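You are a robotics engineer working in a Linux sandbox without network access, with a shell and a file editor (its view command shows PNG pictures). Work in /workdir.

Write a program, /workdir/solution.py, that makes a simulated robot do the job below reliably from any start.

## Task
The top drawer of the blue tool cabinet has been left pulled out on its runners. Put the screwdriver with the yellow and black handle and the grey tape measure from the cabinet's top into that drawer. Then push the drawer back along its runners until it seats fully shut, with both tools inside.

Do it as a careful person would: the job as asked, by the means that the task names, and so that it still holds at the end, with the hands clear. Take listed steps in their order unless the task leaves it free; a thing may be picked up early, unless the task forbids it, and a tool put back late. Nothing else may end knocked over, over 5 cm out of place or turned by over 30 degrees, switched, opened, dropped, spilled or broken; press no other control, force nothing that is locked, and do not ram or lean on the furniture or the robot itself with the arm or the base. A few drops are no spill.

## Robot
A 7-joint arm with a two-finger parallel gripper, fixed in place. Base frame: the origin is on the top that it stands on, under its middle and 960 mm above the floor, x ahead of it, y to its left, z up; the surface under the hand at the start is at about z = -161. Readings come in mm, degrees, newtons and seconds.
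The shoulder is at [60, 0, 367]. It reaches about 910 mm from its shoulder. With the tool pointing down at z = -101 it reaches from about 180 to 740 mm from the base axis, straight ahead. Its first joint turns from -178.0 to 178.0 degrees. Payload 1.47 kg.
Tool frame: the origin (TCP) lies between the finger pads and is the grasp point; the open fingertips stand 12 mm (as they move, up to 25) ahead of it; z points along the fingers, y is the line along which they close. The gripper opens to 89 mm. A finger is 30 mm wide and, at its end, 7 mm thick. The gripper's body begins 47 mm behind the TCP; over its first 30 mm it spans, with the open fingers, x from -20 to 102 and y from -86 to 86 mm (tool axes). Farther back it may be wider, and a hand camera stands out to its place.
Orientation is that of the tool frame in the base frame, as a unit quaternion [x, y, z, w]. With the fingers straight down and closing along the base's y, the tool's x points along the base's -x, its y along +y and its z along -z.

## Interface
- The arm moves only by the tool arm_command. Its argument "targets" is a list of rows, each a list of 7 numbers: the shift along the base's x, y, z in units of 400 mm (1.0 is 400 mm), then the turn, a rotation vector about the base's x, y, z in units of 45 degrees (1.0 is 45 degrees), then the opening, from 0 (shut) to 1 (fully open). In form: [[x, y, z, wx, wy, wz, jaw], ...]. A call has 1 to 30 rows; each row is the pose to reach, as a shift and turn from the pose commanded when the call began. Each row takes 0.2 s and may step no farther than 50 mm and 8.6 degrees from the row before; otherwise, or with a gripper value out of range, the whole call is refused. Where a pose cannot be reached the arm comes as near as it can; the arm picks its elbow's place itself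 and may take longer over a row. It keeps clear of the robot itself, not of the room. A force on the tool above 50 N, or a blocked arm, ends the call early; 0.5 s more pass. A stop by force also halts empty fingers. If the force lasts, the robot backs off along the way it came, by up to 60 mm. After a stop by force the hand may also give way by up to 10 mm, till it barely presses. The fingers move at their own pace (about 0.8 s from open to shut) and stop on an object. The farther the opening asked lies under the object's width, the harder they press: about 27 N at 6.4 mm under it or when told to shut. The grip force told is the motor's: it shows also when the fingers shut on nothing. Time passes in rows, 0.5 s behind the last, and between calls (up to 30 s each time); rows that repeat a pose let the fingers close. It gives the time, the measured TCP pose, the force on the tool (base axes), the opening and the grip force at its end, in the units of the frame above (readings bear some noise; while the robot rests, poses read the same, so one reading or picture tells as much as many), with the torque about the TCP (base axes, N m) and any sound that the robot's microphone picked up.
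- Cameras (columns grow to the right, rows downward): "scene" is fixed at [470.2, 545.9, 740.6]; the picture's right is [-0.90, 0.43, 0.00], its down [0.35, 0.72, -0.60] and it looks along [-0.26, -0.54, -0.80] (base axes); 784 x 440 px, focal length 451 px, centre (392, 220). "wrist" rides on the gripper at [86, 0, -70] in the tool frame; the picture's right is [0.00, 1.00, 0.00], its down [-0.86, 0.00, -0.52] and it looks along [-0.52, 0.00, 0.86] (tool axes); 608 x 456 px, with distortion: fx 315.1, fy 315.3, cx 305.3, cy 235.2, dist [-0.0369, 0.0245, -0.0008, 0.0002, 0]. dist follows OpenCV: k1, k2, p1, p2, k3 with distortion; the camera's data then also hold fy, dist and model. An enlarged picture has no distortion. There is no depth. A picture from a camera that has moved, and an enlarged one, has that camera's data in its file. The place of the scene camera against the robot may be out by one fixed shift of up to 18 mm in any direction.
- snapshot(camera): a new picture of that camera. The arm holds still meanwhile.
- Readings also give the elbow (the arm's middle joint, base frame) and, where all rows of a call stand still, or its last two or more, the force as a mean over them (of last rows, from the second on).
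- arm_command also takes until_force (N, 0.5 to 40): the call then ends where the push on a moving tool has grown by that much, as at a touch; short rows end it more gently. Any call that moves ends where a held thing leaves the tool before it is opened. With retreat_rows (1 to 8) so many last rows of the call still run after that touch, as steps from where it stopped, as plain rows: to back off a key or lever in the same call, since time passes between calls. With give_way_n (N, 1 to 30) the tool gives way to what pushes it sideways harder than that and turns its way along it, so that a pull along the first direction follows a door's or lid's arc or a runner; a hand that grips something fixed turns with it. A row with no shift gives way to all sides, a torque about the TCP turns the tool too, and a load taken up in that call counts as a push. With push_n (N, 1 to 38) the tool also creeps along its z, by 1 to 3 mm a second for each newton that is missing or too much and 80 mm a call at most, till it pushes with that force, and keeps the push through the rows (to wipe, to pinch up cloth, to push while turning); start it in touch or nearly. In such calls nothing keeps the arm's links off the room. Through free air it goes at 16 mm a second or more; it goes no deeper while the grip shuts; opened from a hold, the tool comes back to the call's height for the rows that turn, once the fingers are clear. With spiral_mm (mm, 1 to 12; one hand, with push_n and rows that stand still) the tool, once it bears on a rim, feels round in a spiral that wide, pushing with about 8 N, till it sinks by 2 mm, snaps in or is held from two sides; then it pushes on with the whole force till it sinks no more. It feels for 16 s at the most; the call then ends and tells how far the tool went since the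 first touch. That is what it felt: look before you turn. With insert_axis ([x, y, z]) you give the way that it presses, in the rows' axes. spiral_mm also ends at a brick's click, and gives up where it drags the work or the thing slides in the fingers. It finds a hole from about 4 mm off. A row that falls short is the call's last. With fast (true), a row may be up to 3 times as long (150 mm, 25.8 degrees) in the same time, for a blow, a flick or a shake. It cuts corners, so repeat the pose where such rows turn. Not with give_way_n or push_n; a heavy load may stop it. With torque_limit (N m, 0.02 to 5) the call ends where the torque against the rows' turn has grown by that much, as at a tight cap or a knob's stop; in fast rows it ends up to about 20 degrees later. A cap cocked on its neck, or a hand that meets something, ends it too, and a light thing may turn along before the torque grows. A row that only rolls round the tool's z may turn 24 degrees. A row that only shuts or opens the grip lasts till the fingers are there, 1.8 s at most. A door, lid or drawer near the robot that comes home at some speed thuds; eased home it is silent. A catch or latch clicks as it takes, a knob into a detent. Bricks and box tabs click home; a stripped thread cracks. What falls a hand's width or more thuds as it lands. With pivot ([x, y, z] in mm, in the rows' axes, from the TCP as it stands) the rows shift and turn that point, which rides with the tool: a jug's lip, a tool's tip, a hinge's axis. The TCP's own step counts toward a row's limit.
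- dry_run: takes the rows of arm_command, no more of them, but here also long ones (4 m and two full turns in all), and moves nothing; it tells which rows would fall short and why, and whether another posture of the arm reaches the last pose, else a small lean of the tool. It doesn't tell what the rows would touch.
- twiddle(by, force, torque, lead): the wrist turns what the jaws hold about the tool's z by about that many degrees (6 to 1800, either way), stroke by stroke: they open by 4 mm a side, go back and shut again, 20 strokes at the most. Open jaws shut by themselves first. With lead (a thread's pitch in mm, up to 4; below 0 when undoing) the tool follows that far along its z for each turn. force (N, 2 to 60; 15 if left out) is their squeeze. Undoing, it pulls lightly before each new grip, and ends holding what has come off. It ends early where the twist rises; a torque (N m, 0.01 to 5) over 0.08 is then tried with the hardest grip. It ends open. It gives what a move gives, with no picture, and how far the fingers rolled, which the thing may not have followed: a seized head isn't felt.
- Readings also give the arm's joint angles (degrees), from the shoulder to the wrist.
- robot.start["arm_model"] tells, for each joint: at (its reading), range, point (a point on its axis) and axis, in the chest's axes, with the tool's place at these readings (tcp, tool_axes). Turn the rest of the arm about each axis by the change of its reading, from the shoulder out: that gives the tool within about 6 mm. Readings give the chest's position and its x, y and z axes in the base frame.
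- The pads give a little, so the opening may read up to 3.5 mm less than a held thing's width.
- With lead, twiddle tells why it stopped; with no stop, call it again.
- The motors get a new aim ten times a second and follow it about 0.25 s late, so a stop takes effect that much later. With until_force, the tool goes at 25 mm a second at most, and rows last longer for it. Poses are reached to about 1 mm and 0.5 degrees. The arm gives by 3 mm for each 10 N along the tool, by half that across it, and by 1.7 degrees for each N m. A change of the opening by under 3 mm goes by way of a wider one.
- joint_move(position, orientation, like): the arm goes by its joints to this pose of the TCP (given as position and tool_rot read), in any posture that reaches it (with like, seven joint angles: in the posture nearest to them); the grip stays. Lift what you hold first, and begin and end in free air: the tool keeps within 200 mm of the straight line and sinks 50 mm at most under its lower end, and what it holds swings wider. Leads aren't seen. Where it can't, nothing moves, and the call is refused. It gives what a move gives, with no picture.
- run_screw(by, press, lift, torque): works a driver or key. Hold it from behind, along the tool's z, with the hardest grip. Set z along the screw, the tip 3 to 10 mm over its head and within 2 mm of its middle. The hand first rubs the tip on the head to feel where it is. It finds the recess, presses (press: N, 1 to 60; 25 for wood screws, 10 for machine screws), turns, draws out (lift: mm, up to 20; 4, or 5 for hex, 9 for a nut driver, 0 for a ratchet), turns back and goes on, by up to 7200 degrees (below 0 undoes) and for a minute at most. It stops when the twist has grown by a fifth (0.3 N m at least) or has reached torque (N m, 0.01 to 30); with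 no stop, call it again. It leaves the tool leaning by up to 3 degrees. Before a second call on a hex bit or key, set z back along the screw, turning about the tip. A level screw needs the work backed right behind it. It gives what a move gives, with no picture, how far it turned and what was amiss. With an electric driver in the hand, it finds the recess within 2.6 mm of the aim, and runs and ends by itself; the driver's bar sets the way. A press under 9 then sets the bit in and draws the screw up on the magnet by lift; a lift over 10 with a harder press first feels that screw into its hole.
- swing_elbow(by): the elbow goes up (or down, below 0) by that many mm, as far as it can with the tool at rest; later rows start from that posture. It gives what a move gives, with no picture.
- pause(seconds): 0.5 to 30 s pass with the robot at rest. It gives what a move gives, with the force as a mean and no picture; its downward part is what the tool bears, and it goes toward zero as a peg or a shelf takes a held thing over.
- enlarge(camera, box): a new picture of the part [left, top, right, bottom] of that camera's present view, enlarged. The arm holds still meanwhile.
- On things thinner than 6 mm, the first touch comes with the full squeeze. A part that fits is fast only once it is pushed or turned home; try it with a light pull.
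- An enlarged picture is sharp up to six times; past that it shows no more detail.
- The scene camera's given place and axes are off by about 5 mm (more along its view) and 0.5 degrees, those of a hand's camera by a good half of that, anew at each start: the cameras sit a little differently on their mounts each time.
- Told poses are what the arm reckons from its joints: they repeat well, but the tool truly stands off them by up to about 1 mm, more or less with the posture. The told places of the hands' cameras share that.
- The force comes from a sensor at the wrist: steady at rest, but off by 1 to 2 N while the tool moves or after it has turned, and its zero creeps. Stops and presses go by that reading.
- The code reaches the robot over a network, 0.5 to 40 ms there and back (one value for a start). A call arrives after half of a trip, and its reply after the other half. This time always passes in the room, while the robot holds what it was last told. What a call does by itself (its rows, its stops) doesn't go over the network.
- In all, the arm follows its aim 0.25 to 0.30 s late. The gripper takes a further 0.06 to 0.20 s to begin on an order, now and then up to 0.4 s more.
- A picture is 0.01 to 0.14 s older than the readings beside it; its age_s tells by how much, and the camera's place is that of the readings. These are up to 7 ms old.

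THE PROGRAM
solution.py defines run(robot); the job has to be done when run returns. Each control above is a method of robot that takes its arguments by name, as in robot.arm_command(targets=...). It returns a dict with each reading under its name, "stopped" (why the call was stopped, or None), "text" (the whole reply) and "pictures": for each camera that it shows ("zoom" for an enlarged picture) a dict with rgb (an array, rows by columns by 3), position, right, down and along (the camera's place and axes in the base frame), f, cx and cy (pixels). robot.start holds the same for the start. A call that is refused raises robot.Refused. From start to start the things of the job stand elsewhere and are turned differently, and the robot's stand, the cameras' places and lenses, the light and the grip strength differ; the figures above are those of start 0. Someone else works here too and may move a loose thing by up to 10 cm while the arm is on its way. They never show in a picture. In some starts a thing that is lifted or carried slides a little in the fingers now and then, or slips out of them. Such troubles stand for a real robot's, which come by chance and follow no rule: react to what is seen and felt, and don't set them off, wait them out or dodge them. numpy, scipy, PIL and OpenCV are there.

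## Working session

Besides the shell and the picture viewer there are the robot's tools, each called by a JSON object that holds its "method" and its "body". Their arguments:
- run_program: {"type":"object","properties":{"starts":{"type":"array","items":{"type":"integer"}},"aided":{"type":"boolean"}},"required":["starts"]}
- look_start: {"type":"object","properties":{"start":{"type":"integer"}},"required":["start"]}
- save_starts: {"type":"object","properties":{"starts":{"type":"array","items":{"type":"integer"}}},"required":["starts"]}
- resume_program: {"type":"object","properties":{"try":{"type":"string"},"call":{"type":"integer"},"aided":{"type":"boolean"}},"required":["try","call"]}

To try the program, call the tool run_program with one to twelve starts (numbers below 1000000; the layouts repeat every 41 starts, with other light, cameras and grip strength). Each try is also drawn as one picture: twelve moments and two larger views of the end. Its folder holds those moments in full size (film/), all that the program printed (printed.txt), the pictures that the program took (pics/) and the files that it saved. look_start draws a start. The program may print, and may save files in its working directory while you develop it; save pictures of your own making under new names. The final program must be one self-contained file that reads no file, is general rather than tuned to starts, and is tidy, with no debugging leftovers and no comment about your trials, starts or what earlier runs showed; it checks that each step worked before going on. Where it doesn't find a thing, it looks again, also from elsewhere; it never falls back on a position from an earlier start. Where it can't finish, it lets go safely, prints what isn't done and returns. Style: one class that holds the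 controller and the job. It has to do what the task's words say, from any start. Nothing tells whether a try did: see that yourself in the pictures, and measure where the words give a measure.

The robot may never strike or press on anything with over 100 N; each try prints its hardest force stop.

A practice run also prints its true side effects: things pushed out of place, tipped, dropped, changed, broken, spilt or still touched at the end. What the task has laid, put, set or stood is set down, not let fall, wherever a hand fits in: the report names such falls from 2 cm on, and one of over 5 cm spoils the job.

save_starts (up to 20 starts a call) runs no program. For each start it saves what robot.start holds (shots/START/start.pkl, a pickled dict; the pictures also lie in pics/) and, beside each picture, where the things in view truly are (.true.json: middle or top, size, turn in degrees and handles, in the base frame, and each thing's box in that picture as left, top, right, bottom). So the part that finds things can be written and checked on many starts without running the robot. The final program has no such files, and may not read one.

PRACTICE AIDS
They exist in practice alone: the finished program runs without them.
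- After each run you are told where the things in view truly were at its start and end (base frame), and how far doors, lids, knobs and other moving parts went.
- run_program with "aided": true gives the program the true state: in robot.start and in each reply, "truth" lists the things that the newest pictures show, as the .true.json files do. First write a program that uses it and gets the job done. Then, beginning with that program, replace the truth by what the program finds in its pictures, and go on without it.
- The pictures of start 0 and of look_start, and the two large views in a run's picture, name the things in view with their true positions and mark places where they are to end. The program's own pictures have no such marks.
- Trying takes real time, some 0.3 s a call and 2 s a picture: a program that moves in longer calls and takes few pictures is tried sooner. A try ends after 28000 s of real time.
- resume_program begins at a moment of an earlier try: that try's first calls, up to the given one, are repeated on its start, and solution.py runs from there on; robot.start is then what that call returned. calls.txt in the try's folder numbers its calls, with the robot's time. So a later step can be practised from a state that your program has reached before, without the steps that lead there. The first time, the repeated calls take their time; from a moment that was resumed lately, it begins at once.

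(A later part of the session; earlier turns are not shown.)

```bash
cd /workdir; wc -l src/*.py; cat src/1_head.py src/3_class.py
```

```text
  220 src/1_head.py
  313 src/2_vision.py
  365 src/3_class.py
  108 src/4_sight.py
  243 src/5_job.py
   55 src/9_trace.py
 1304 total
"""Put the screwdriver and the tape measure into the open top drawer and shut it.

Lengths are in mm, angles in degrees, poses are 4 x 4 matrices in the base frame.
The cabinet's frame has its origin in the middle of the top's front edge, x pointing
the way the drawer opens, y along the front and z up.
"""
from itertools import islice, product
from types import SimpleNamespace

import cv2
import numpy as np
from scipy.spatial.transform import Rotation

UP = np.array([0.0, 0.0, 1.0])

# The robot and its stand.
SHOULDER = np.array([60.0, 0.0, 367.0])
FULL_GAP = 89.0
FINGER_HALF_WIDTH = 15.5
CAMERA_IN_TOOL = np.array([86.0, 0.0, -70.0])
PLATE_LOW, PLATE_HIGH = np.array([-150.0, -130.0, 70.0]), np.array([130.0, 220.0, 100.0])
PEDESTAL_RADIUS = 108.0

# The cabinet and its top drawer.
CABINET_DEPTH, CABINET_HALF_WIDTH = 464.0, 345.0
RIM_WIDTH, RIM_HEIGHT = 9.0, 6.0
DRAWER_HALF_WIDTH, DRAWER_FLOOR, DRAWER_TOP = 300.0, -161.0, -35.0
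FRONT_THICKNESS, FULL_EXTENSION = 15.0, 375.0
PULL_DEPTH, PULL_LEVEL = 34.0, -48.0

# The tools. The screwdriver's x runs from the collar to the tip; the tape measure's
# x points to its mouth and its y along the axis of the reel.
SCREWDRIVER, TAPE = "screwdriver", "tape measure"
HANDLE_RADIUS, SHAFT_WIDTH = 15.5, 6.0
CASE_RADIUS, CASE_HALF_WIDTH = 33.0, 16.0

BULKY, FLAT = 30, 6    # the heights assumed for other loose things
SURE, FAINT = 0.4, 0.2  # shares of a model that must fit: to believe it, and to look closer
CELL = 4.0             # the grain of the maps of the top and of the drawer's floor
HOVER = 70.0           # how far behind a grasp the hand stops for a last look
LIFT = 48.0            # how high a tool is carried over a surface
ROLL_STROKE = 26.0     # how far a fingertip can roll the screwdriver's handle without running off it
SEATING_FORCE = 18.0   # N, against the drawer's stop
SHUT_TOUCH = PULL_DEPTH + FINGER_HALF_WIDTH  # the TCP's x when the fingers touch the shut drawer's pull


def frame(position=(0, 0, 0), yaw=0.0, pitch=0.0, roll=0.0):
    pose = np.eye(4)
    pose[:3, :3] = Rotation.from_euler("ZYX", [yaw, pitch, roll], degrees=True).as_matrix()
    pose[:3, 3] = position
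    return pose


def apply(pose, points):
    return np.asarray(points, float) @ pose[:3, :3].T + pose[:3, 3]


def shifted(pose, shift):
    moved = pose.copy()
    moved[:3, 3] += shift
    return moved


def heading(vector):
    return float(np.degrees(np.arctan2(vector[1], vector[0])))


def wrap(angle):
    return (angle + 180.0) % 360.0 - 180.0


def turn_between(first, second):
    return Rotation.from_matrix(second[:3, :3] @ first[:3, :3].T).as_rotvec(degrees=True)


def apart(first, second):
    """Distance and angle between two poses."""
    return np.linalg.norm(first[:3, 3] - second[:3, 3]), np.linalg.norm(turn_between(first, second))


def blend(first, second, share):
    pose = shifted(first, share * (second[:3, 3] - first[:3, 3]))
    turn = Rotation.from_rotvec(share * turn_between(first, second), degrees=True)
    pose[:3, :3] = turn.as_matrix() @ first[:3, :3]
    return pose


def subdivide(path, step, turn_step):
    """The poses along a path, without its first, at most a step apart."""
    poses = []
    for first, second in zip(path, path[1:]):
        distance, angle = apart(first, second)
        count = int(max(1, np.ceil(max(distance / step, angle / turn_step))))
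        poses += [blend(first, second, k / count) for k in range(1, count + 1)]
    return poses


def hand_down(position, yaw, lean=0.0):
    """The hand pointing down with its camera towards yaw, its tip leaning to the base."""
    pose = frame(position, yaw, roll=180.0)
    across = np.cross(UP, outward(pose))
    pose[:3, :3] = Rotation.from_rotvec(lean * across, degrees=True).as_matrix() @ pose[:3, :3]
    return pose


def outward(pose):
    """The level direction from the arm's first axis to a pose."""
    vector = (pose[:3, 3] - SHOULDER) * [1, 1, 0]
    return vector / np.linalg.norm(vector)


def twist(pose):
    """The hand's turn from having its camera outward: about the last joint's angle."""
    return wrap(heading(pose[:3, 0]) - heading(outward(pose)))


def wrist_centre(pose):
    flange = pose[:3, 3] - 247.0 * pose[:3, 2]
    inward = (SHOULDER - flange) * [1, 1, 0]
    inward -= (inward @ pose[:3, 2]) * pose[:3, 2]
    return flange + 76.0 * inward / np.linalg.norm(inward)


def strain(pose):
    """0 for a pose that the arm takes with ease, about 1 where it meets its limits."""
    reach = np.linalg.norm(wrist_centre(pose) - SHOULDER)
    return max(0.0, (185 - reach) / 50, (reach - 570) / 60, (abs(twist(pose)) - 110) / 55)


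def arc(first, second):
    """A path round the arm's first axis that never winds the last joint past its end."""
    ends = []
    for pose in (first, second):
        radius = np.hypot(*(pose[:2, 3] - SHOULDER[:2]))
        ends.append(np.array([heading(outward(pose)), radius, pose[2, 3], twist(pose)]))
    leans = [frame(yaw=-end[0]) @ pose @ frame(yaw=end[3]) for pose, end in zip((first, second), ends)]
    change = ends[1] - ends[0]
    count = int(max(abs(change[0]) / 15, abs(change[3]) / 30)) + 1
    path = []
    for share in np.linspace(0, 1, count + 1):
        azimuth, radius, level, turn = ends[0] + share * change
        pose = frame(yaw=azimuth) @ blend(*leans, share) @ frame(yaw=-turn)
        pose[:3, 3] = apply(frame((*SHOULDER[:2], 0), azimuth), (radius, 0, level))
        path.append(pose)
    return path


def fingertip(gap):
    """How far the fingertips stand ahead of the TCP."""
    return float(np.interp(gap, [0, 31, 53, 70, 89], [25, 24.5, 22, 18.5, 12]))


def hand_spheres(gap):
    """The hand's shape in the tool frame, as rows of x, y, z and radius."""
    tip, inner = fingertip(gap), gap / 2
    knuckle = np.array([np.interp(gap, [0, 31, 53, 89], values)
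                        for values in ([45, 59, 68, 79], [-40, -48, -55, -69])])
    joint = np.array([inner + 7, tip - 45])
    rows = [(92, 0, -82, 19), (68, 0, -103, 10), (48, 0, -117, 10), (0, 0, -170, 48), (0, 0, -235, 52)]
    for side in (-1, 1):
        for x in (-12, 0, 12):
            rows += [(x, side * (inner + 3.5), tip - 3.5, 3.5)]
            rows += [(x * 0.75, side * (inner + 6.5), tip - back, 6.5) for back in (13, 23, 34)]
        for x in (-7, 7):
            rows += [(x, side * y, z, 9) for y, z in np.linspace(joint, knuckle, 3)]
        rows += [(0, side * y, z, 9) for y, z in np.linspace(knuckle, (45, -88), 3)]
        rows += [(-44, side * 7, z, 14) for z in (-91, -109)]
    for y in (-34, -11, 11, 34):
        rows += [(x * spread, y, z, 19) for x in (-1, 1)
                 for z, spread in ((-64, 4), (-86, 8), (-110, 12), (-134, 17))]
    return np.array(rows, float)


def tool_spheres(name):
    """A tool's shape in its own frame, as rows of x, y, z and radius."""
    if name == SCREWDRIVER:
        return np.array([(x, 0, 0, HANDLE_RADIUS) for x in np.linspace(-88, -14, 7)]
                        + [(x, 0, 0, 4) for x in np.linspace(6, 98, 9)])
    angles = np.radians(np.arange(0, 360, 45))
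    return np.array([(17 * np.cos(a), 0, 17 * np.sin(a), CASE_HALF_WIDTH) for a in angles]
                    + [(x, y, -25, 8) for x in (-22, 29) for y in (-6, 6)])


def lies_flat(tape):
    """Whether the tape measure, at a pose, lies on its side."""
    return abs(tape[2, 1]) > 0.5


def prism(pose, low, high, radius=0.0, margin=8.0):
    """An upright obstacle: a box in the level frame `pose`, its outline grown by a radius."""
    low, high = np.array(low, float), np.array(high, float)
    return [*apply(pose, (low + high) / 2), *pose[:2, 0], *np.abs(high - low) / 2, radius, margin]


STAND = [
    prism(np.eye(4), PLATE_LOW, PLATE_HIGH),
    prism(np.eye(4), (0, 0, 0), (0, 0, 70), PEDESTAL_RADIUS, margin=4),
    prism(np.eye(4), (60, 0, 100), (60, 0, 420), 62),
    prism(np.eye(4), (-110, 180, 100), (-110, 180, 1200), 42),
]


def distances(points, obstacles):
    """How far each point lies outside each obstacle."""
    table = np.array(obstacles)
    x, y, z = np.moveaxis(points[..., None, :] - table[:, :3], -1, 0)
    along = np.abs(x * table[:, 3] + y * table[:, 4]) - table[:, 5]
    across = np.abs(y * table[:, 3] - x * table[:, 4]) - table[:, 6]

    def outside(u, v):
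        return np.hypot(np.maximum(u, 0), np.maximum(v, 0)) + np.minimum(np.maximum(u, v), 0)

    return outside(outside(along, across) - table[:, 8], np.abs(z) - table[:, 7])


def clearance(poses, spheres, obstacles):
    """The least room, beyond the obstacles' margins, that spheres have at the given poses."""
    poses, margins = np.array(poses), np.array(obstacles)[:, 9]
    centres = spheres[:, :3] @ poses[:, :3, :3].transpose(0, 2, 1) + poses[:, None, :3, 3]
    return float((distances(centres, obstacles) - margins - spheres[:, 3, None]).min())

class DrawerJob:
    """The controller and the job."""

    def __init__(self, robot):
        self.robot = robot
        self.reading = robot.start
        self.opening = FULL_GAP   # the gap that the fingers were last told to take
        self.cabinet = None       # pose of the cabinet's frame
        self.extension = None     # how far the drawer stands out
        self.tools = {}           # name -> pose, for the tools that have been seen
        self.hints = {}           # name -> where to look first for a tool that is missing
        self.glimpses = []        # (name, pose) of the matches that were too faint to believe
        self.fallen = set()       # the tools that slipped and have not been set down since
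        self.misses = []          # hand poses at which a grasp or a nudge failed
        self.heights = {}         # level -> map of the other loose things on that surface
        self.clutter = {}         # (level, height) -> those things as obstacles

    # ---------------------------------------------------------------- moving

    @property
    def hand(self):
        pose = frame(self.reading["position"])
        pose[:3, :3] = Rotation.from_quat(self.reading["tool_rot"]).as_matrix()
        return pose

    @property
    def gap(self):
        return self.reading["finger_gap"]

    def rows(self, poses, openings):
        """Command rows for poses, with turns that run on evenly past half a turn."""
        start, last, rows = self.hand, np.zeros(3), []
        for pose, opening in zip(poses, openings):
            turn = turn_between(start, pose)
            other = turn * (1 - 360 / max(np.linalg.norm(turn), 1e-6))
            last = min(turn, other, key=lambda option: np.linalg.norm(option - last))
            row = [*(pose[:3, 3] - start[:3, 3]) / 400, *last / 45, min(opening / FULL_GAP, 1.0)]
            rows.append([float(value) for value in row])
        return rows

    def move(self, path, step=35.0, **options):
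        """Go through the poses of a path; False if the arm stopped or fell short."""
        poses = subdivide([self.hand, *path], step, 7.0)
        while poses:
            part, poses = poses[:22], poses[22:]
            rows = self.rows(part, [self.opening] * len(part))
            self.reading = self.robot.arm_command(targets=rows, **options)
            distance, angle = apart(self.hand, part[-1])
            if self.reading["stopped"] or distance > 6 or angle > 3:
                return False
        return True

    def follow(self, path):
        """Take the empty hand along a route, feeling its way where that ends inside the drawer."""
        goal = path[-1]
        if goal[2, 3] > 0 or apart(self.hand, goal)[0] < 1:
            return self.move(path, step=45)
        above = shifted(goal, (min(20, self.hand[2, 3]) - goal[2, 3]) * UP)
        return self.move([*path[:-1], above], step=45) and self.move([goal], step=5, until_force=5)

    def set_fingers(self, opening):
        self.opening = opening
        self.reading = self.robot.arm_command(targets=self.rows([self.hand], [opening]))

    def reachable(self, legs):
        """Whether the arm can follow legs, given as (path, opening), from where it stands."""
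        poses = [pose for path, _ in legs for pose in path]
        openings = [opening for path, opening in legs for _ in path]
        keep = np.unique(np.linspace(0, len(poses) - 1, 30).round().astype(int))
        rows = self.rows([poses[k] for k in keep], [openings[k] for k in keep])
        try:
            reply = self.robot.dry_run(targets=rows)
        except self.robot.Refused:
            return False
        return not str(reply.get("would fall short")).startswith("row")

    def jump(self, pose):
        """Go to a pose in free air by the joints, into the plain elbow-up posture."""
        like = [heading(outward(pose)), 0.0, 0.0, 130.0, 0.0, 50.0, -twist(pose)]
        try:
            self.reading = self.robot.joint_move(
                position=pose[:3, 3].tolist(), like=like,
                orientation=Rotation.from_matrix(pose[:3, :3]).as_quat().tolist())
        except self.robot.Refused:
            return False
        return not self.reading["stopped"]

    def routes(self, goal, opening):
        """Paths for the empty hand that keep clear of everything, the most direct first."""
        start, obstacles = self.hand, self.obstacles() + self.floors()
        for level, radius in ((100, 0), (150, 250), (200, 300), (-200, 0)):
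            first, last = (self.raised(pose, level, radius) for pose in (start, goal))
            path = [start, *arc(first, last), goal]
            spare = min(0.0, self.room([start], opening, obstacles)) - 1
            if self.room(subdivide(path, 20, 10), opening, obstacles) >= spare:
                yield [pose for before, pose in zip(path, path[1:]) if max(apart(before, pose)) > 0.1] or [goal]

    @staticmethod
    def raised(pose, level, radius):
        """The pose brought up to a level and out to a distance from the arm's first axis."""
        out = max(0.0, radius - np.hypot(*(pose[:2, 3] - SHOULDER[:2])))
        return shifted(pose, out * outward(pose) + max(0.0, level - pose[2, 3]) * UP)

    def travel(self, goal):
        """Take the empty hand to a pose in free air and open it there; False if no way leads there."""
        for path in self.routes(goal, self.opening):
            if self.reachable([(path, self.opening)]):
                if not self.move(path, step=45):
                    return False
                if self.opening < FULL_GAP:
                    self.set_fingers(FULL_GAP)
                return True
        return False

    # ------------------------------------------------------------- obstacles

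    def obstacles(self, without=None, heights=(BULKY, FLAT)):
        """The cabinet's edges, the drawer's walls and the loose things."""
        cabinet, out = self.cabinet, self.extension
        back, side, inner = -CABINET_DEPTH, CABINET_HALF_WIDTH, DRAWER_HALF_WIDTH
< truncated lines 350-351 >
...     prism(cabinet, (back, -side, -32), (0, side, -14), margin=12),
            prism(cabinet, (-RIM_WIDTH, -side, 0), (0, side, RIM_HEIGHT), margin=2),
            prism(cabinet, (back, -side, 0), (back + RIM_WIDTH, side, RIM_HEIGHT), margin=2),
            prism(cabinet, (out - FRONT_THICKNESS, -side, -300), (out, side, DRAWER_TOP), margin=10),
            prism(cabinet, (out, -inner, PULL_LEVEL - 10), (out + PULL_DEPTH, inner, PULL_LEVEL + 8)),
        ]
        for sign in (-1, 1):
            table.append(prism(cabinet, (back, sign * side, 0), (0, sign * (side - RIM_WIDTH), RIM_HEIGHT), margin=2))
            table.append(prism(cabinet, (back, sign * inner, -300), (out, sign * (inner + 10), DRAWER_TOP), margin=10))
        for name, pose in self.tools.items():
            if name != without:
                table += self.tool_obstacles(name, pose)
        return table + [box for (_, height), boxes in self.clutter.items() if height in heights for box in boxes]

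    def floors(self):
        """The cabinet's top and the drawer's floor as obstacles."""
        back, side, inner = -CABINET_DEPTH, CABINET_HALF_WIDTH, DRAWER_HALF_WIDTH
        return [prism(self.cabinet, (back, -side, -32), (0, side, 0), margin=10),
                prism(self.cabinet, (back, -inner, -300), (self.extension, inner, DRAWER_FLOOR), margin=10)]

    @staticmethod
    def tool_obstacles(name, pose):
        level = frame(pose[:3, 3], heading(pose[:3, 0]))
        if name == SCREWDRIVER:
            return [prism(level, (-88, 0, -15), (-14, 0, 16), 17, margin=6),
                    prism(level, (0, 0, -15), (100, 0, 4), 4, margin=6)]
        half = np.abs(level[:3, :3].T @ pose[:3, :3]) @ [36, CASE_HALF_WIDTH, 34]
        return [prism(level, -half, half, margin=6)]

    @staticmethod
    def room(poses, opening, obstacles):
        """The least room that the hand and the wrist behind it have at the given poses."""
        wrists = [frame(wrist_centre(pose)) for pose in poses]
        return min(clearance(poses, hand_spheres(opening), STAND + obstacles),
                   clearance(wrists, np.array([[0, 0, 0, 55.0]]), obstacles))

    def in_cabinet(self, pose):
        return (np.linalg.inv(self.cabinet) @ pose)[:3, 3]

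    def in_sight(self, camera):
        """The levels of the surfaces that a camera at a point has a fair view of."""
        x, _, z = self.in_cabinet(frame(camera))
        return [level for level, fair in ((0.0, z > 50), (DRAWER_FLOOR, x > 10)) if fair]

    def sees(self, hand, level):
        return level in self.in_sight(apply(hand, CAMERA_IN_TOOL))

    @staticmethod
    def surface_under(pose):
        return DRAWER_FLOOR if pose[2, 3] < DRAWER_TOP else 0.0

    # -------------------------------------------------------------- planning

    @staticmethod
    def grips(name, pose):
        """Ways to take a tool.

        Each has a point, a line to close along, how far past the point the fingertips should
        and must reach, and whether the tool can be carried so.
        """
        def grip(x, line, width, spare, bite, least, cost, firm=True):
            return SimpleNamespace(point=(x, 0, 0), line=line, width=width, spare=spare, bite=bite, least=least,
                                   cost=cost, firm=firm)

        if name == SCREWDRIVER:
            across = np.cross(UP, pose[:3, 0])
            return ([grip(x, across, 31, 28, 13, 4, abs(x + 42) / 30) for x in (-42, -55, -28, -68, -15)]
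                    + [grip(-85, across, 31, 28, 13, 4, 2.0, False)]
                    + [grip(x, across, SHAFT_WIDTH, 28, 13, -6, 1 + x / 60, False) for x in (20, 40, 60, 80)])
        if lies_flat(pose):
            return [grip(0, apply(frame(yaw=skew), pose[:3, axis]), width + abs(skew) / 4, 17 - abs(skew) / 4,
                         13, -5, cost + abs(skew) / 8)
                    for axis, width, cost in ((0, 72, 2.5), (2, 70, 2.0)) for skew in (0, -16, 16)]
        # An upright case is held so shallowly that, should it slip, it leaves the fingers and isn't dragged.
        return [grip(0, pose[:3, 1], 32, 30, 4, -10, 0.0), grip(0, pose[:3, 0], 72, 17, 13, 4, 3.0),
                grip(0, pose[:3, 0], 72, 17, -2, -5, 5.0, False)]

    def missed(self, hand):
        """How often the hand has already failed at about this pose."""
        return sum(max(apart(hand, miss)) < 15 for miss in self.misses)

    def grasps(self, name, pose, firm=True):
        """The hand poses that take a tool without touching anything else, the best first."""
        obstacles, floor, found = self.obstacles(without=name), self.surface_under(pose), []
        grips = [grip for grip in self.grips(name, pose) if grip.firm or not firm]
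        steepest = 36 if firm else 72
        for grip, flip, pitch, roll in product(grips, (-90, 90), range(-steepest, steepest + 1, 12),
                                               range(-12, 13, 6)):
            opening = grip.width + grip.spare
            centre, yaw = apply(pose, grip.point), heading(grip.line) + flip
            deepest = frame(centre, yaw, roll=180 + roll) @ frame(pitch=pitch)
            deepest = deepest @ frame((0, 0, grip.bite - fingertip(grip.width)))
            lowest = min(apply(deepest, (x, y * (gap / 2 + 7), fingertip(gap)))[2] for gap in (opening, grip.width)
                         for x in (-FINGER_HALF_WIDTH, FINGER_HALF_WIDTH) for y in (-1, 1))
            for tips in (3, 10):
                back = max(0.0, (floor + tips - lowest) / -deepest[2, 2])
                hand = deepest @ frame((0, 0, -back))
                hover = hand @ frame((0, 0, -HOVER))
                effort = max(strain(hand), strain(hover))
                if grip.bite - back < grip.least or effort > 1.3 or not self.sees(hover, floor):
                    break
                room = self.room([blend(hand, hover, share) for share in (0, 0.3, 0.6, 1)], opening, obstacles)
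                if room >= 0:
                    # Closing rolls the tool into line with the pads.
                    rolled = frame(centre, yaw, roll=roll) @ np.linalg.inv(frame(centre, yaw)) @ pose
                    cost = (grip.cost + (pitch / 24) ** 2 + (roll / 9) ** 2 + 3 * effort ** 2 + tips / 5
                            + 2 * max(0.0, 1 - room / 14) + self.missed(hand))
                    found.append(SimpleNamespace(hand=hand, hover=hover, opening=opening, width=grip.width,
                                                 cost=cost, held=np.linalg.inv(hand) @ rolled, pose=pose))
                    break
        return sorted(found, key=lambda grasp: grasp.cost)

    def places(self, name, grasp):
        """Hand poses that set a held tool down in the drawer, the best first."""
        pose, spheres = grasp.pose, tool_spheres(name)
        obstacles, flat = self.obstacles(name, [BULKY]), self.clutter.get((DRAWER_FLOOR, FLAT))
        rest = pose.copy()
        rest[:3, 3] = (0, 0, pose[2, 3] - self.surface_under(pose))
        rest = frame(yaw=-heading(pose[:3, 0])) @ rest
        middle = (self.extension - FRONT_THICKNESS) / 2
        yaws = (90, -90, 70, -70, 110, -110, 0, 180, heading(pose[:3, 0]) - heading(self.cabinet[:3, 0]))
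        release, found = min(grasp.width + 16, FULL_GAP), []
        for x, y, yaw in product(middle + np.arange(-30, 31, 15), np.arange(-240, 241, 20), yaws):
            tool = self.cabinet @ frame((x, y, DRAWER_FLOOR), yaw) @ rest
            hand = tool @ np.linalg.inv(grasp.held)
            above = shifted(hand, 200 * UP)
            effort = max(strain(hand), strain(above))
            if effort > 1.1:
                continue
            room = clearance([shifted(tool, up * UP) for up in (0, 100, 150)], spheres, STAND + obstacles)
            if room < 0:
                continue
            room = min(room, self.room([blend(hand, above, share) for share in np.linspace(0, 1, 7)],
                                       release, obstacles))
            if room >= 0:
                distance, angle = apart(grasp.hand, hand)
                cost = 3 * effort ** 2 + 4 * max(0.0, 1 - room / 25) ** 2 + distance / 600 + angle / 300
                if flat:
                    spare = min(clearance([tool], spheres, flat), clearance([hand], hand_spheres(release), flat))
                    cost += 3 * np.clip(1 - spare / 12, 0, 1.5) ** 2
                found.append(SimpleNamespace(hand=hand, release=release, cost=cost))
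        return sorted(found, key=lambda place: place.cost)

    def carries(self, name, grasp, place):
        """Paths that bring a held tool from its grasp to over its place, the lowest first."""
        start, obstacles = grasp.hand, self.obstacles(name, [BULKY])
        spheres, floor = tool_spheres(name), self.surface_under(grasp.pose)
        ways = (outward(start), grasp.pose[:3, 0], -grasp.pose[:3, 0], self.cabinet[:3, 0])
        slides = [np.zeros(3)] + [length * way for length in (40, 90, 140) for way in ways]
        spare = min(0.0, clearance([grasp.pose], spheres, STAND + obstacles)) - 1
        for level, slide, radius in product(sorted({floor + LIFT, LIFT, 90, 125}), slides, (0, 260)):
            lifted = [shifted(start, 10 * UP), shifted(start, 10 * UP + slide)] if slide.any() else []
            first = self.raised(shifted(start, slide), start[2, 3] - floor + level, radius)
            last = shifted(place.hand, (level - DRAWER_FLOOR) * UP)
            path = [*lifted, *arc(first, last)]
            poses = subdivide([start, *path], 20, 8)
            if (max(strain(pose) for pose in poses) < 1.3
                    and clearance([pose @ grasp.held for pose in poses], spheres, STAND + obstacles) >= spare
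                    and self.room(poses, grasp.width, obstacles) >= 0):
                yield path

    def approaches(self, grasps):
        """The grasps that the arm can get to, each with the way there."""
        for grasp in grasps:
            for path in self.routes(grasp.hover, grasp.opening):
                if self.reachable([([*path, grasp.hand], grasp.opening)]):
                    yield grasp, path
                    break

    def plan_transfer(self, name):
        """A grasp, a place in the drawer and the ways to and between them."""
        for grasp, approach in self.approaches(self.grasps(name, self.tools[name])[:25]):
            for place in self.places(name, grasp)[:12:3]:
                for carry in islice(self.carries(name, grasp, place), 3):
                    if self.reachable([([*approach, grasp.hand], grasp.opening),
                                       ([*carry, place.hand], grasp.width)]):
                        return SimpleNamespace(act=self.put, approach=approach, grasp=grasp, carry=carry, place=place)
        return None

    def shifts(self, name):
        """Level shifts that bring a tool to where it can be taken well, the best first."""
        pose, spheres = self.tools[name], tool_spheres(name)
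        obstacles, found = STAND + self.obstacles(name, [BULKY]), []
        spare = min(0.0, clearance([pose], spheres, obstacles)) - 1
        for turn in range(0, 360, 30):
            for length in (25, 50, 90, 130, 180):
                shift = apply(frame(yaw=heading(pose[:3, 0]) + turn), (length, 0, 0))
                path = subdivide([pose, shifted(pose, shift)], 10, 10)
                if clearance(path, spheres, obstacles) < spare:
                    break
                if clearance(path[-1:], spheres, obstacles) >= 0 and (grasps := self.grasps(name, path[-1])):
                    found.append((grasps[0].cost + length / 80, shift))
        return [shift for _, shift in sorted(found, key=lambda option: option[0])]

    def nudges(self, name, shift):
        """Poses of the closed hand on top of a tool, leaning the way of a shift, each with its stroke."""
        pose, obstacles = self.tools[name], self.obstacles(without=name)
        way, found = shift / np.linalg.norm(shift), []
        if name == SCREWDRIVER:
            touch = apply(pose, (-55, 0, 0)) + HANDLE_RADIUS * UP - 6 * way
            stroke = shift * ROLL_STROKE / max(ROLL_STROKE, np.linalg.norm(np.cross(shift, pose[:3, 0])))
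        elif lies_flat(pose):
            touch, stroke = pose[:3, 3] + CASE_HALF_WIDTH * UP, shift
        else:
            return []
        tip = list(product((-FINGER_HALF_WIDTH, FINGER_HALF_WIDTH), (-7, 7), [fingertip(0)]))
        # The fingertips bear with their lowest edge or, close by a wall, with their face behind that edge.
        stances = [*product((0, 12, 24, 36), (0, 90, 180, 270), [0]), *product([12], (0, 180), (14, 27))]
        for lean, yaw, lead in stances:
            hand = frame(yaw=heading(way), pitch=lean) @ frame(yaw=yaw, roll=180)
            corners = apply(hand, tip)
            edge = corners[corners[:, 2] < corners[:, 2].min() + 1].mean(axis=0)
            hand = shifted(hand, touch + lead * (way - np.tan(np.radians(lean)) * UP) - edge)
            hover = hand @ frame((0, 0, -HOVER))
            effort = max(strain(hand), strain(hover))
            room = self.room([hand, *subdivide([hand, hover], 20, 10)], 0, obstacles)
            if effort <= 1.3 and room >= -7:
                cost = lean / 12 + lead / 8 + 3 * effort ** 2 + max(0.0, -room) + 2 * self.missed(hand)
                found.append(SimpleNamespace(hand=hand, hover=hover, opening=0, width=0, stroke=stroke, cost=cost))
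        return sorted(found, key=lambda nudge: nudge.cost)

    def glides(self, name, grasp, approach, shift):
        """Whether the hand can go on from a grasp by a level shift, and draw back there."""
        end, obstacles = shifted(grasp.hand, shift), self.obstacles(without=name)
        path = subdivide([grasp.hand, end, end @ frame((0, 0, -HOVER))], 20, 10)
        return (self.room(path, grasp.opening, obstacles) >= min(0.0, self.room([grasp.hand], grasp.opening, obstacles))
                and self.reachable([([*approach, grasp.hand], grasp.opening), (path, grasp.width)]))

    def plan_shift(self, name):
        """A way to slide or nudge a tool that cannot be taken well to where it can."""
        pose, shifts = self.tools[name], self.shifts(name)[:10]
        off_middle = self.in_cabinet(pose)[0] - (self.extension - FRONT_THICKNESS) / 2
        if self.inside(name) and abs(off_middle) > 50:
            shifts.append(-np.sign(off_middle) * ROLL_STROKE * self.cabinet[:3, 0])
        for grasp, approach in self.approaches(self.grasps(name, pose, firm=False)[:25] if shifts else []):
            for shift in shifts:
                if self.glides(name, grasp, approach, shift):
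                    return SimpleNamespace(act=self.slide, approach=approach, grasp=grasp, shift=shift)
        for shift in shifts:
            for nudge, approach in self.approaches(self.nudges(name, shift)):
                if self.glides(name, nudge, approach, nudge.stroke):
                    return SimpleNamespace(act=self.nudge, approach=approach, grasp=nudge, shift=nudge.stroke)
        return None
```

```bash
cd /workdir; cat src/5_job.py
```

```text
    # --------------------------------------------------------------- the job

    def holds(self, grasp):
        return max(2.0, grasp.width - 10) < self.gap < grasp.width + 9

    def still_there(self, name):
        """Look again; True if the tool shows where it was thought to be."""
        expected = self.tools[name]
        if name not in self.look():
            self.forget(name, self.hints.get(name, expected))
            return False
        return apart(self.tools[name], expected)[0] < 12

    def between_fingers(self, name):
        """Whether the tool that the open fingers have come down on lies as expected."""
        pose = self.tools[name]
        ground = surface(self.take_view(), self.cabinet, self.extension, self.surface_under(pose))
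        if ground is None:
            return True
        match = polish(ground.view, ground.tones, LOOKS[name].model, pose)
        return match.score > -0.1 and apart(match.pose, pose)[0] < 16

    def pick(self, name, plan):
        """Take the tool; True if it is then held."""
        grasp = plan.grasp
        self.opening = grasp.opening
        if not self.follow(plan.approach):
            return False
        self.move([grasp.hand], step=5, until_force=5)
        if apart(self.hand, grasp.hand)[0] < 5 and self.between_fingers(name):
            if grasp.width == SHAFT_WIDTH:
                # The shaft may slope down to its tip, so the fingers feel for the surface under it.
                self.move([shifted(self.hand, -10 * UP)], step=2, until_force=3)
            self.set_fingers(0)
            if self.holds(grasp):
                return True
            self.set_fingers(grasp.opening)
        print(f"The {name} is not between the fingers; looking again.")
        self.misses.append(grasp.hand)
        self.move([grasp.hover], step=20)
        self.still_there(name)
        return False

    def lower(self, pose):
        """Lower the held tool until it touches; gives how far above a pose that was."""
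        if self.hand[2, 3] < pose[2, 3] + 20 or self.move([shifted(pose, 20 * UP)], step=5, until_force=4):
            self.move([shifted(pose, -12 * UP)], step=2.5, until_force=4)
        return self.hand[2, 3] - pose[2, 3]

    def release(self, opening):
        """Open the fingers and rise out of the way."""
        self.set_fingers(opening)
        if self.hand[2, 3] < 100:
            self.move([shifted(self.hand, 50 * UP)], step=5, until_force=6)
            self.move([self.raised(self.hand, 90, 0)], step=25)

    def set_down(self, name, grasp, place):
        """Lower the held tool onto its place or, if that is taken, onto another; True if it then rests."""
        height = self.lower(place.hand)
        if height > 16 and self.holds(grasp):
            other = next((other for other in self.places(name, grasp) if apart(other.hand, place.hand)[0] > 90), place)
            above = [shifted(spot.hand, (LIFT - DRAWER_FLOOR) * UP) for spot in (place, other)]
            height = self.lower(other.hand) if self.move(arc(*above), step=25) else np.inf
        return height < 45

    def put(self, name, plan):
        """Take the tool, carry it to its place in the drawer and set it down there."""
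        if not self.pick(name, plan):
            return
        grasp, place = plan.grasp, plan.place
        step = 30 if plan.carry[-1][2, 3] > 0 else 10
        rests = (self.move(plan.carry[:1], step=step / 2) and self.move(plan.carry[1:], step=step)
                 and self.holds(grasp) and self.set_down(name, grasp, place))
        if not rests and self.holds(grasp):
            print(f"The way is blocked; setting the {name} back.")
            ends = [self.raised(pose, plan.carry[-1][2, 3], 0) for pose in (self.hand, grasp.hand)]
            self.move(arc(*ends), step=10)
            self.lower(shifted(self.hand, (grasp.hand[2, 3] - self.hand[2, 3]) * UP))
        if self.holds(grasp):
            self.fallen.discard(name)
            self.tools[name] = self.hand @ grasp.held
            self.release(place.release)
            self.still_there(name)
        else:
            print(f"The {name} slipped out of the fingers; looking for it.")
            self.fallen.add(name)
            self.forget(name, shifted(self.hand, -self.hand[2, 3] * UP))
            self.release(place.release)

    def slide(self, name, plan):
        """Take the tool, slide it along its surface and let go of it there."""
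        if not self.pick(name, plan):
            return
        grasp = plan.grasp
        self.move([grasp.hand, shifted(grasp.hand, plan.shift)], step=10, until_force=8)
        self.tools[name] = shifted(grasp.pose, (self.hand - grasp.hand)[:3, 3] * [1, 1, 0])
        self.set_fingers(grasp.opening)
        self.move([self.hand @ frame((0, 0, -HOVER))], step=20)
        self.still_there(name)

    def nudge(self, name, plan):
        """Press lightly on the tool with the closed fingertips and draw it along."""
        pose, before, self.opening = plan.grasp.hand, self.tools[name], 0
        if not self.follow(plan.approach):
            return
        self.move([pose @ frame((0, 0, 8))], step=4, until_force=3)
        if self.reading["stopped"] and apart(self.hand, pose)[0] < 12:
            self.move([shifted(self.hand, plan.shift)], step=4, push_n=5)
        else:
            print(f"The {name} is not under the fingertips; looking again.")
        self.move([self.hand @ frame((0, 0, -HOVER))], step=10)
        self.review()
        if name in self.tools and apart(self.tools[name], before)[0] < 5:
            self.misses.append(pose)

    def stow(self, name):
        """Lay a tool into the drawer, as far as there is a way to."""
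        confirmed = False
        for _ in range(20):
            if not self.search(name) or self.stowed(name):
                return
            plan = self.plan_transfer(name) or self.plan_shift(name)
            if plan is None:
                return
            if confirmed or plan.act == self.nudge:
                plan.act(name, plan)
                confirmed = False
            else:
                self.opening = plan.grasp.opening
                self.follow(plan.approach)
                confirmed = self.still_there(name)

    def review(self):
        """Check the drawer and what lies in it, and straighten the arm if its elbow has wandered."""
        for pose in (self.overlook(), self.overlook(230)):
            if self.travel(pose) and abs(self.reading["joint angles"][2]) > 45:
                self.jump(pose)
            view = self.take_view()
            if self.measure_drawer(view):
                break
        seen = self.look(view)
        for name in LOOKS:
            if self.inside(name) and name not in seen:
                self.forget(name)
                self.search(name)

    def push_line(self, start, end):
        """The closed hand's poses at two distances out of the cabinet, level with the pull, and the way there."""
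        along, lines = heading(self.cabinet[:3, 0]), []
        for y in np.arange(-240, 241, 30):
            first, last = (hand_down(apply(self.cabinet, (x, y, PULL_LEVEL + 2)), along) for x in (start, end))
            room = clearance(subdivide([first, last], 20, 10), hand_spheres(0), STAND)
            if room >= 0:
                effort = max(strain(first), strain(shifted(first, 150 * UP)), strain(last))
                lines.append((abs(y) / 200 + 3 * effort ** 2 + max(0.0, 1 - room / 20), first, last))
        for _, first, last in sorted(lines, key=lambda line: line[0]):
            above = shifted(first, 130 * UP)
            for path in self.routes(above, 0):
                if self.reachable([([*path, *subdivide([above, first, last], 80, 30)], 0)]):
                    return SimpleNamespace(approach=path, first=first, last=last)
        return None

    def shutting_line(self, extension):
        """The line from just before the open drawer's pull to just past its shut place."""
        return self.push_line(extension + SHUT_TOUCH + 25, SHUT_TOUCH - 25)

    def enter(self, line):
        """Take the closed hand to the start of a line; True if nothing was in the way."""
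        self.opening = 0
        return self.follow(line.approach) and self.move([line.first], step=5, until_force=5)

    def open_wider(self, length=70.0):
        """Draw the drawer farther out, with the closed fingers behind its front, if it can be shut from there."""
        touch, way = self.extension - FRONT_THICKNESS - FINGER_HALF_WIDTH, self.cabinet[:3, 0]
        if self.extension + length > FULL_EXTENSION or not self.shutting_line(self.extension + length):
            return
        if not (line := self.push_line(touch - 25, touch + length)):
            return
        if self.enter(line):
            self.move([line.last], step=5, until_force=SEATING_FORCE)
            drawn = max(0.0, self.in_cabinet(self.hand)[0] - touch)
            self.extension += drawn
            self.heights.pop(DRAWER_FLOOR, None)
            self.tools.update({name: shifted(self.tools[name], drawn * way) for name in LOOKS if self.inside(name)})
            self.move([shifted(self.hand, -20 * way)], step=10)
        self.move([self.raised(self.hand, 100, 0)])

    def shut(self):
        """Push the drawer home with the closed fingers; True if it then sits at its stop."""
        if not (line := self.shutting_line(self.extension)):
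            return False
        way, seated = self.cabinet[:3, 0], False
        if self.enter(line):
            if self.move([shifted(line.last, 50 * way)], step=5, until_force=SEATING_FORCE):
                self.move([line.last], step=2.5, until_force=SEATING_FORCE - 5)
            left = self.in_cabinet(self.hand)[0] - SHUT_TOUCH
            seated = bool(self.reading["stopped"]) and left < (20 if "click" in self.reading["text"] else 6)
            self.move([shifted(self.hand, 35 * way)], step=15)
        self.move([self.raised(self.hand, 170, 0)])
        return seated

    def under_top(self, name):
        """Whether a tool that fell may have rolled back under the cabinet's top."""
        if name not in self.tools:
            return name in self.fallen
        points = apply(np.linalg.inv(self.cabinet) @ self.tools[name], tool_spheres(name)[:, :3])
        return name in self.fallen and self.inside(name) and points[:, 0].min() < 50

    def work(self):
        """Do the job; gives what is not done, or None."""
        if not self.locate():
            return "the cabinet with its open drawer was not found"
        for name in LOOKS:
            self.search(name)
        for name in [*LOOKS] * 3:
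            if not self.stowed(name):
                self.stow(name)
                if self.under_top(name):
                    self.open_wider()
                self.review()
        missing = [name for name in LOOKS if not self.inside(name)]
        if missing:
            return f"the {' and the '.join(missing)} could not be put into the drawer, which is left open"
        if not any(self.shut() for _ in range(2)):
            return "the drawer did not seat"
        if self.fallen:
            return f"the {' and the '.join(self.fallen)} fell into the drawer and could not be laid down again"
        return None

    def run(self):
        try:
            undone = self.work()
        except self.robot.Refused as refusal:
            undone = f"the robot refused a command ({refusal})"
            if self.opening == 0 and self.gap > 2:
                self.lower(shifted(self.hand, (DRAWER_FLOOR + 30 - self.hand[2, 3]) * UP))
                self.release(min(self.gap + 16, FULL_GAP))
        print(f"Not done: {undone}." if undone else "Both tools are in the drawer and it is shut.")


def run(robot):
    DrawerJob(robot).run()
```

```bash
cd /workdir; cat src/4_sight.py src/9_trace.py tr.sh; cat t_top.py
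```

```text
    # ---------------------------------------------------------------- seeing

    def take_view(self, camera="wrist"):
        return make_view(self.robot.snapshot(camera=camera)["pictures"][camera], self.hand, self.gap)

    def locate(self):
        """Find the cabinet roughly from afar, then exactly from above its drawer."""
        views = [make_view(self.reading["pictures"][camera], self.hand, self.gap) for camera in ("scene", "wrist")]
        for azimuth in (0, 60, -60, -120, 0):
            rim = find_rim(views[0])
            ends = (rim, rim @ frame((-CABINET_DEPTH, 0, 0), 180))
            self.cabinet = max(ends, key=lambda end: sum(find_front(view, end).area for view in views))
            if self.jump(self.overlook()):
                view = self.take_view()
                self.cabinet = fit_rim(view, self.cabinet)
                if self.cabinet is not None and self.measure_drawer(view):
                    self.look(view)
                    return True
            self.jump(hand_down(apply(frame(yaw=azimuth), (420, 0, 330)), azimuth))
            views = [self.take_view("wrist"), self.take_view("scene")]
        return False

    def measure_drawer(self, view):
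        """Note how far the drawer stands out; False if the view doesn't show it."""
        front = find_front(view, self.cabinet)
        if front.score > FAINT:
            self.extension = front.extension
        return front.score > FAINT

    def look(self, view=None):
        """Bring up to date what the hand's camera shows; gives the names of the tools that it shows."""
        view, seen = view or self.take_view(), []
        grounds = {level: ground for level in self.in_sight(view.position)
                   if (ground := surface(view, self.cabinet, self.extension, level))}
        for level, ground in grounds.items():
            shown, heights = find_clutter(ground)
            self.heights[level] = np.where(shown, heights, np.maximum(heights, self.heights.get(level, 0)))
            for height in (BULKY, FLAT):
                self.clutter[level, height] = clutter_obstacles(ground, self.heights[level], height)
        for name in LOOKS:
            known = self.tools.get(name)
            home = None if known is None else grounds.get(self.surface_under(known))
            matches = [find_tool(ground, name, known if ground is home else None) for ground in grounds.values()]
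            best = max(filter(None, matches), key=lambda match: match.score, default=None)
            if best and self.believes(name, best):
                self.tools[name] = best.pose
                seen.append(name)
            elif best and best.score >= FAINT:
                self.hints[name] = best.pose
                self.glimpses.append((name, best.pose))
            elif home and sample(view, home.own, apply(known, tool_spheres(name)[:, :3])).all():
                self.forget(name)
        return seen

    def believes(self, name, match):
        """Whether a match is clear, or less so but borne out by earlier views."""
        if match.score >= SURE or match.score < FAINT:
            return match.score >= SURE
        if name in self.tools:
            if apart(self.tools[name], match.pose)[0] > 15:
                return False
            if match.score >= (SURE + FAINT) / 2:
                return True
        return sum(other == name and apart(pose, match.pose)[0] < 15 for other, pose in self.glimpses) >= 3

    def forget(self, name, near=None):
        known = self.tools.pop(name, None)
        self.hints[name] = known if near is None else near

    def overlook(self, out=125):
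        """The hand pose from which its camera sees the open drawer and the top's front."""
        return hand_down(apply(self.cabinet, (out, 0, 300)), heading(self.cabinet[:3, 0]))

    def vantage(self, point, height, turn):
        """A hand pose from which its camera sees a point."""
        spot = frame(point)
        pose = self.raised(shifted(spot, 30 * outward(spot)), max(point[2] + height, 120), 280)
        return hand_down(pose[:3, 3], heading(outward(pose)) + turn)

    def vantages(self, name):
        """Hand poses to look for a tool from: round any hint at its place, then all over the cabinet."""
        side = 1.0 if self.in_cabinet(np.eye(4))[1] < 0 else -1.0
        general = [self.vantage(apply(self.cabinet, (x, y * side, 0)), height, turn * side) for x, y, height, turn in (
            (-170, 200, 260, 0), (-340, 220, 220, 30), (-60, -230, 240, 0), (-120, 60, 190, -40),
            (-330, -260, 220, 0), (-200, 260, 150, -60))]
        general += [hand_down(apply(self.cabinet, (x, y, level)), heading(self.cabinet[:3, 0]))
                    for x, y, level in ((125, 0, 300), (170, -150, 130), (170, 150, 130))]
        for pose in general:
            if (hint := self.hints.pop(name, None)) is not None:
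                yield from (self.vantage(hint[:3, 3], 190, turn) for turn in (0, 60, -60))
                self.hints.pop(name, None)
            yield pose

    def search(self, name):
        """Look for a tool until its place is known; False if it shows nowhere."""
        for pose in self.vantages(name):
            if name in self.tools:
                break
            if self.travel(pose):
                self.look()
        return name in self.tools

    def inside(self, name):
        return name in self.tools and self.surface_under(self.tools[name]) == DRAWER_FLOOR

    def stowed(self, name):
        return self.inside(name) and name not in self.fallen


import pickle as _pickle
def _log(*a):
    with open('trace.txt', 'a') as f: print(*a, file=f)
_print = print
def print(*a, **k):
    _print(*a, **k)
    if not k: _log("#", *a)
_JOB = []
class _Trace:
    def __init__(self, robot):
        self._r = robot; self.start = robot.start; self.Refused = robot.Refused; self.shots = []
    def __getattr__(self, name):
        def call(**kw):
            r = getattr(self._r, name)(**kw)
            if name == "dry_run":
                if r.get("would fall short"): _log("   . dry", len(kw["targets"]), str(r.get("would fall short"))[:120])
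            elif name in ("arm_command", "joint_move"):
                extra = [x for x in r["text"].split("\n") if x.startswith("heard")]
                _log("   .", name[:3], len(kw.get("targets", [])), r["time"], r["position"], "F", r["force"], "gap", r["finger_gap"], [round(q) for q in r["joint angles"]], (r["stopped"] or "")[:60], *extra)
            elif name == "snapshot":
                J = _JOB[0]
                _log("   . snapshot", len(self.shots))
                self.shots.append(dict(pic=r["pictures"][kw["camera"]], hand=J.hand, gap=J.gap, t=J.reading["time"], cabinet=J.cabinet, ext=J.extension, tools=dict(J.tools), clutter=dict(J.clutter), truth=r.get("truth")))
                _pickle.dump(self.shots, open("shots.pkl", "wb"))
            return r
        return call
_find = find_tool
def find_tool(ground, name, guess=None):
    m = _find(ground, name, guess)
    if m and m.score > 0.1: _log("      ", name[:5], int(ground.level), "%.2f" % m.score, m.pose[:3, 3].round(), round(heading(m.pose[:3, 0])))
    return m
_polish_job = DrawerJob.between_fingers
def _between(self, name):
    global polish
    keep = polish
    def spy(*a):
        m = keep(*a); _log("       between", name, "%.2f" % m.score, np.round(apart(m.pose, a[3]), 1)); return m
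    polish = spy
    try: return _polish_job(self, name)
    finally: polish = keep
DrawerJob.between_fingers = _between
def _timed(f):
    import time
    def g(self, name, **k):
        t = time.process_time(); r = f(self, name, **k)
        _log("     plan", f.__name__, name, "%.1fs" % (time.process_time() - t), None if r is None else ("cost %.1f" % r.grasp.cost, r.act.__name__, self.in_cabinet(r.place.hand).round() if hasattr(r, "place") else r.shift.round()))
        return r
    return g
DrawerJob.plan_transfer = _timed(DrawerJob.plan_transfer); DrawerJob.plan_shift = _timed(DrawerJob.plan_shift)
def run(robot):
    J = DrawerJob(_Trace(robot)); _JOB[:] = [J]
    J.run()
    _log("cabinet", J.cabinet[:2, 3].round(1), round(heading(J.cabinet[:3, 0]), 1), J.extension)
# short trace: plans, prints, stops
grep -E "^#|plan|between|stopped|heard" runs/$1/trace.txt | sed -E 's/\[-?[0-9]+(, -?[0-9]+){6}\] //; s/stopped in row [0-9]+: //; s/ the command.*heard/ heard/; s/changed by as much.*heard/changed heard/' | cut -c1-150
# offline: tools moved by up to 10 cm on the top: is there a chain of plans
import sys,types,time,pickle,os
exec(''.join(open('src/%s.py'%n).read() for n in ('1_head','2_vision','3_class','4_sight','5_job')))
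from lib import load
CABS=pickle.load(open('cabs.pkl','rb'))
def job(i):
    s,t=load(i);C=CABS[i]
    J=DrawerJob(types.SimpleNamespace(start={})); J.cabinet,J.extension=C,220.
    o=J.overlook(); J.reading={'position':o[:3,3],'tool_rot':Rotation.from_matrix(o[:3,:3]).as_quat(),'finger_gap':89}
    J.reachable=lambda legs:True
    box=lambda x,y,yaw,a,b,h:prism(C@frame((x,y,DRAWER_FLOOR),yaw),(-a,-b,0),(a,b,h),margin=6 if h==BULKY else 2)
    J.clutter={(DRAWER_FLOOR,BULKY):[box(139,13,99,55,23,BULKY)],(DRAWER_FLOOR,FLAT):[box(45,185,87,42,14,FLAT),box(-10,28,123,42,14,FLAT)]}
    if 'insulating tape' in t: J.clutter[0.0,BULKY]=[prism(frame((*t['insulating tape']['centre'][:2],0)),(-33,-33,0),(33,33,30),margin=6)]
    J.tools={SCREWDRIVER:frame(np.array(t['cross screwdriver']['centre'])+[0,0,.5],t['cross screwdriver']['yaw']),TAPE:frame(t['tape measure']['centre'],t['tape measure']['yaw'])}
    return J
def chain(J,name,verbose=False):
    out=''
    for _ in range(8):
        if J.plan_transfer(name): return out+'T'
        p=J.plan_shift(name)
        if not p: return out+'-'
        out+=p.act.__name__[0]; sh=p.shift
        if verbose: print('   ',p.act.__name__,sh.round(),p.grasp.hand[:3,2].round(2))
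        if out[-1]=='n' and name==SCREWDRIVER:
            ax=J.tools[name][:3,0]; al=(sh@ax)*ax; sh=al+(sh-al)*.5
        J.tools[name]=shifted(J.tools[name],sh)
    return out+'!'
def cases(N,seed):
    rng=np.random.default_rng(seed)
    for i in range(40):
        for name in LOOKS:
            k=0;tries=0
            while k<N and tries<100:
                tries+=1
                J=job(i);a=rng.uniform(0,360);d=rng.uniform(60,100)
                p=J.tools[name];p=frame(p[:3,3]+apply(frame(yaw=a),(d,0,0)),heading(p[:3,0])+rng.uniform(-10,10))
                if clearance([p],tool_spheres(name),STAND+J.obstacles(name))<-5: continue
                q=apply(np.linalg.inv(J.cabinet)@p,tool_spheres(name)[:,:3])
                if q[:,0].max()>-15 or q[:,0].min()<-450 or abs(q[:,1]).max()>330: continue
                k+=1;J.tools[name]=p
                yield i,name,p,J
if __name__=='__main__':
    if sys.argv[1]=='hard':
        H=[(i,n,p) for i,n,p,J in cases(int(sys.argv[2]),1) if not J.grasps(n,p)]
        pickle.dump(H,open('hard.pkl','wb'));print(len(H),'of',80*int(sys.argv[2]),sum(n==TAPE for _,n,_ in H),'tape')
    else:
        H=pickle.load(open('hard.pkl','rb'));bad=[]
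        for k,(i,n,p) in enumerate(H):
            if sys.argv[2:] and str(k) not in sys.argv[2:]: continue
            J=job(i);J.tools[n]=p;t=time.time();r=chain(J,n,bool(sys.argv[2:]))
            print(k,i,n[:4],p[:2,3].round(),round(heading(p[:3,0])),r,'%.0fs'%(time.time()-t),flush=True)
```

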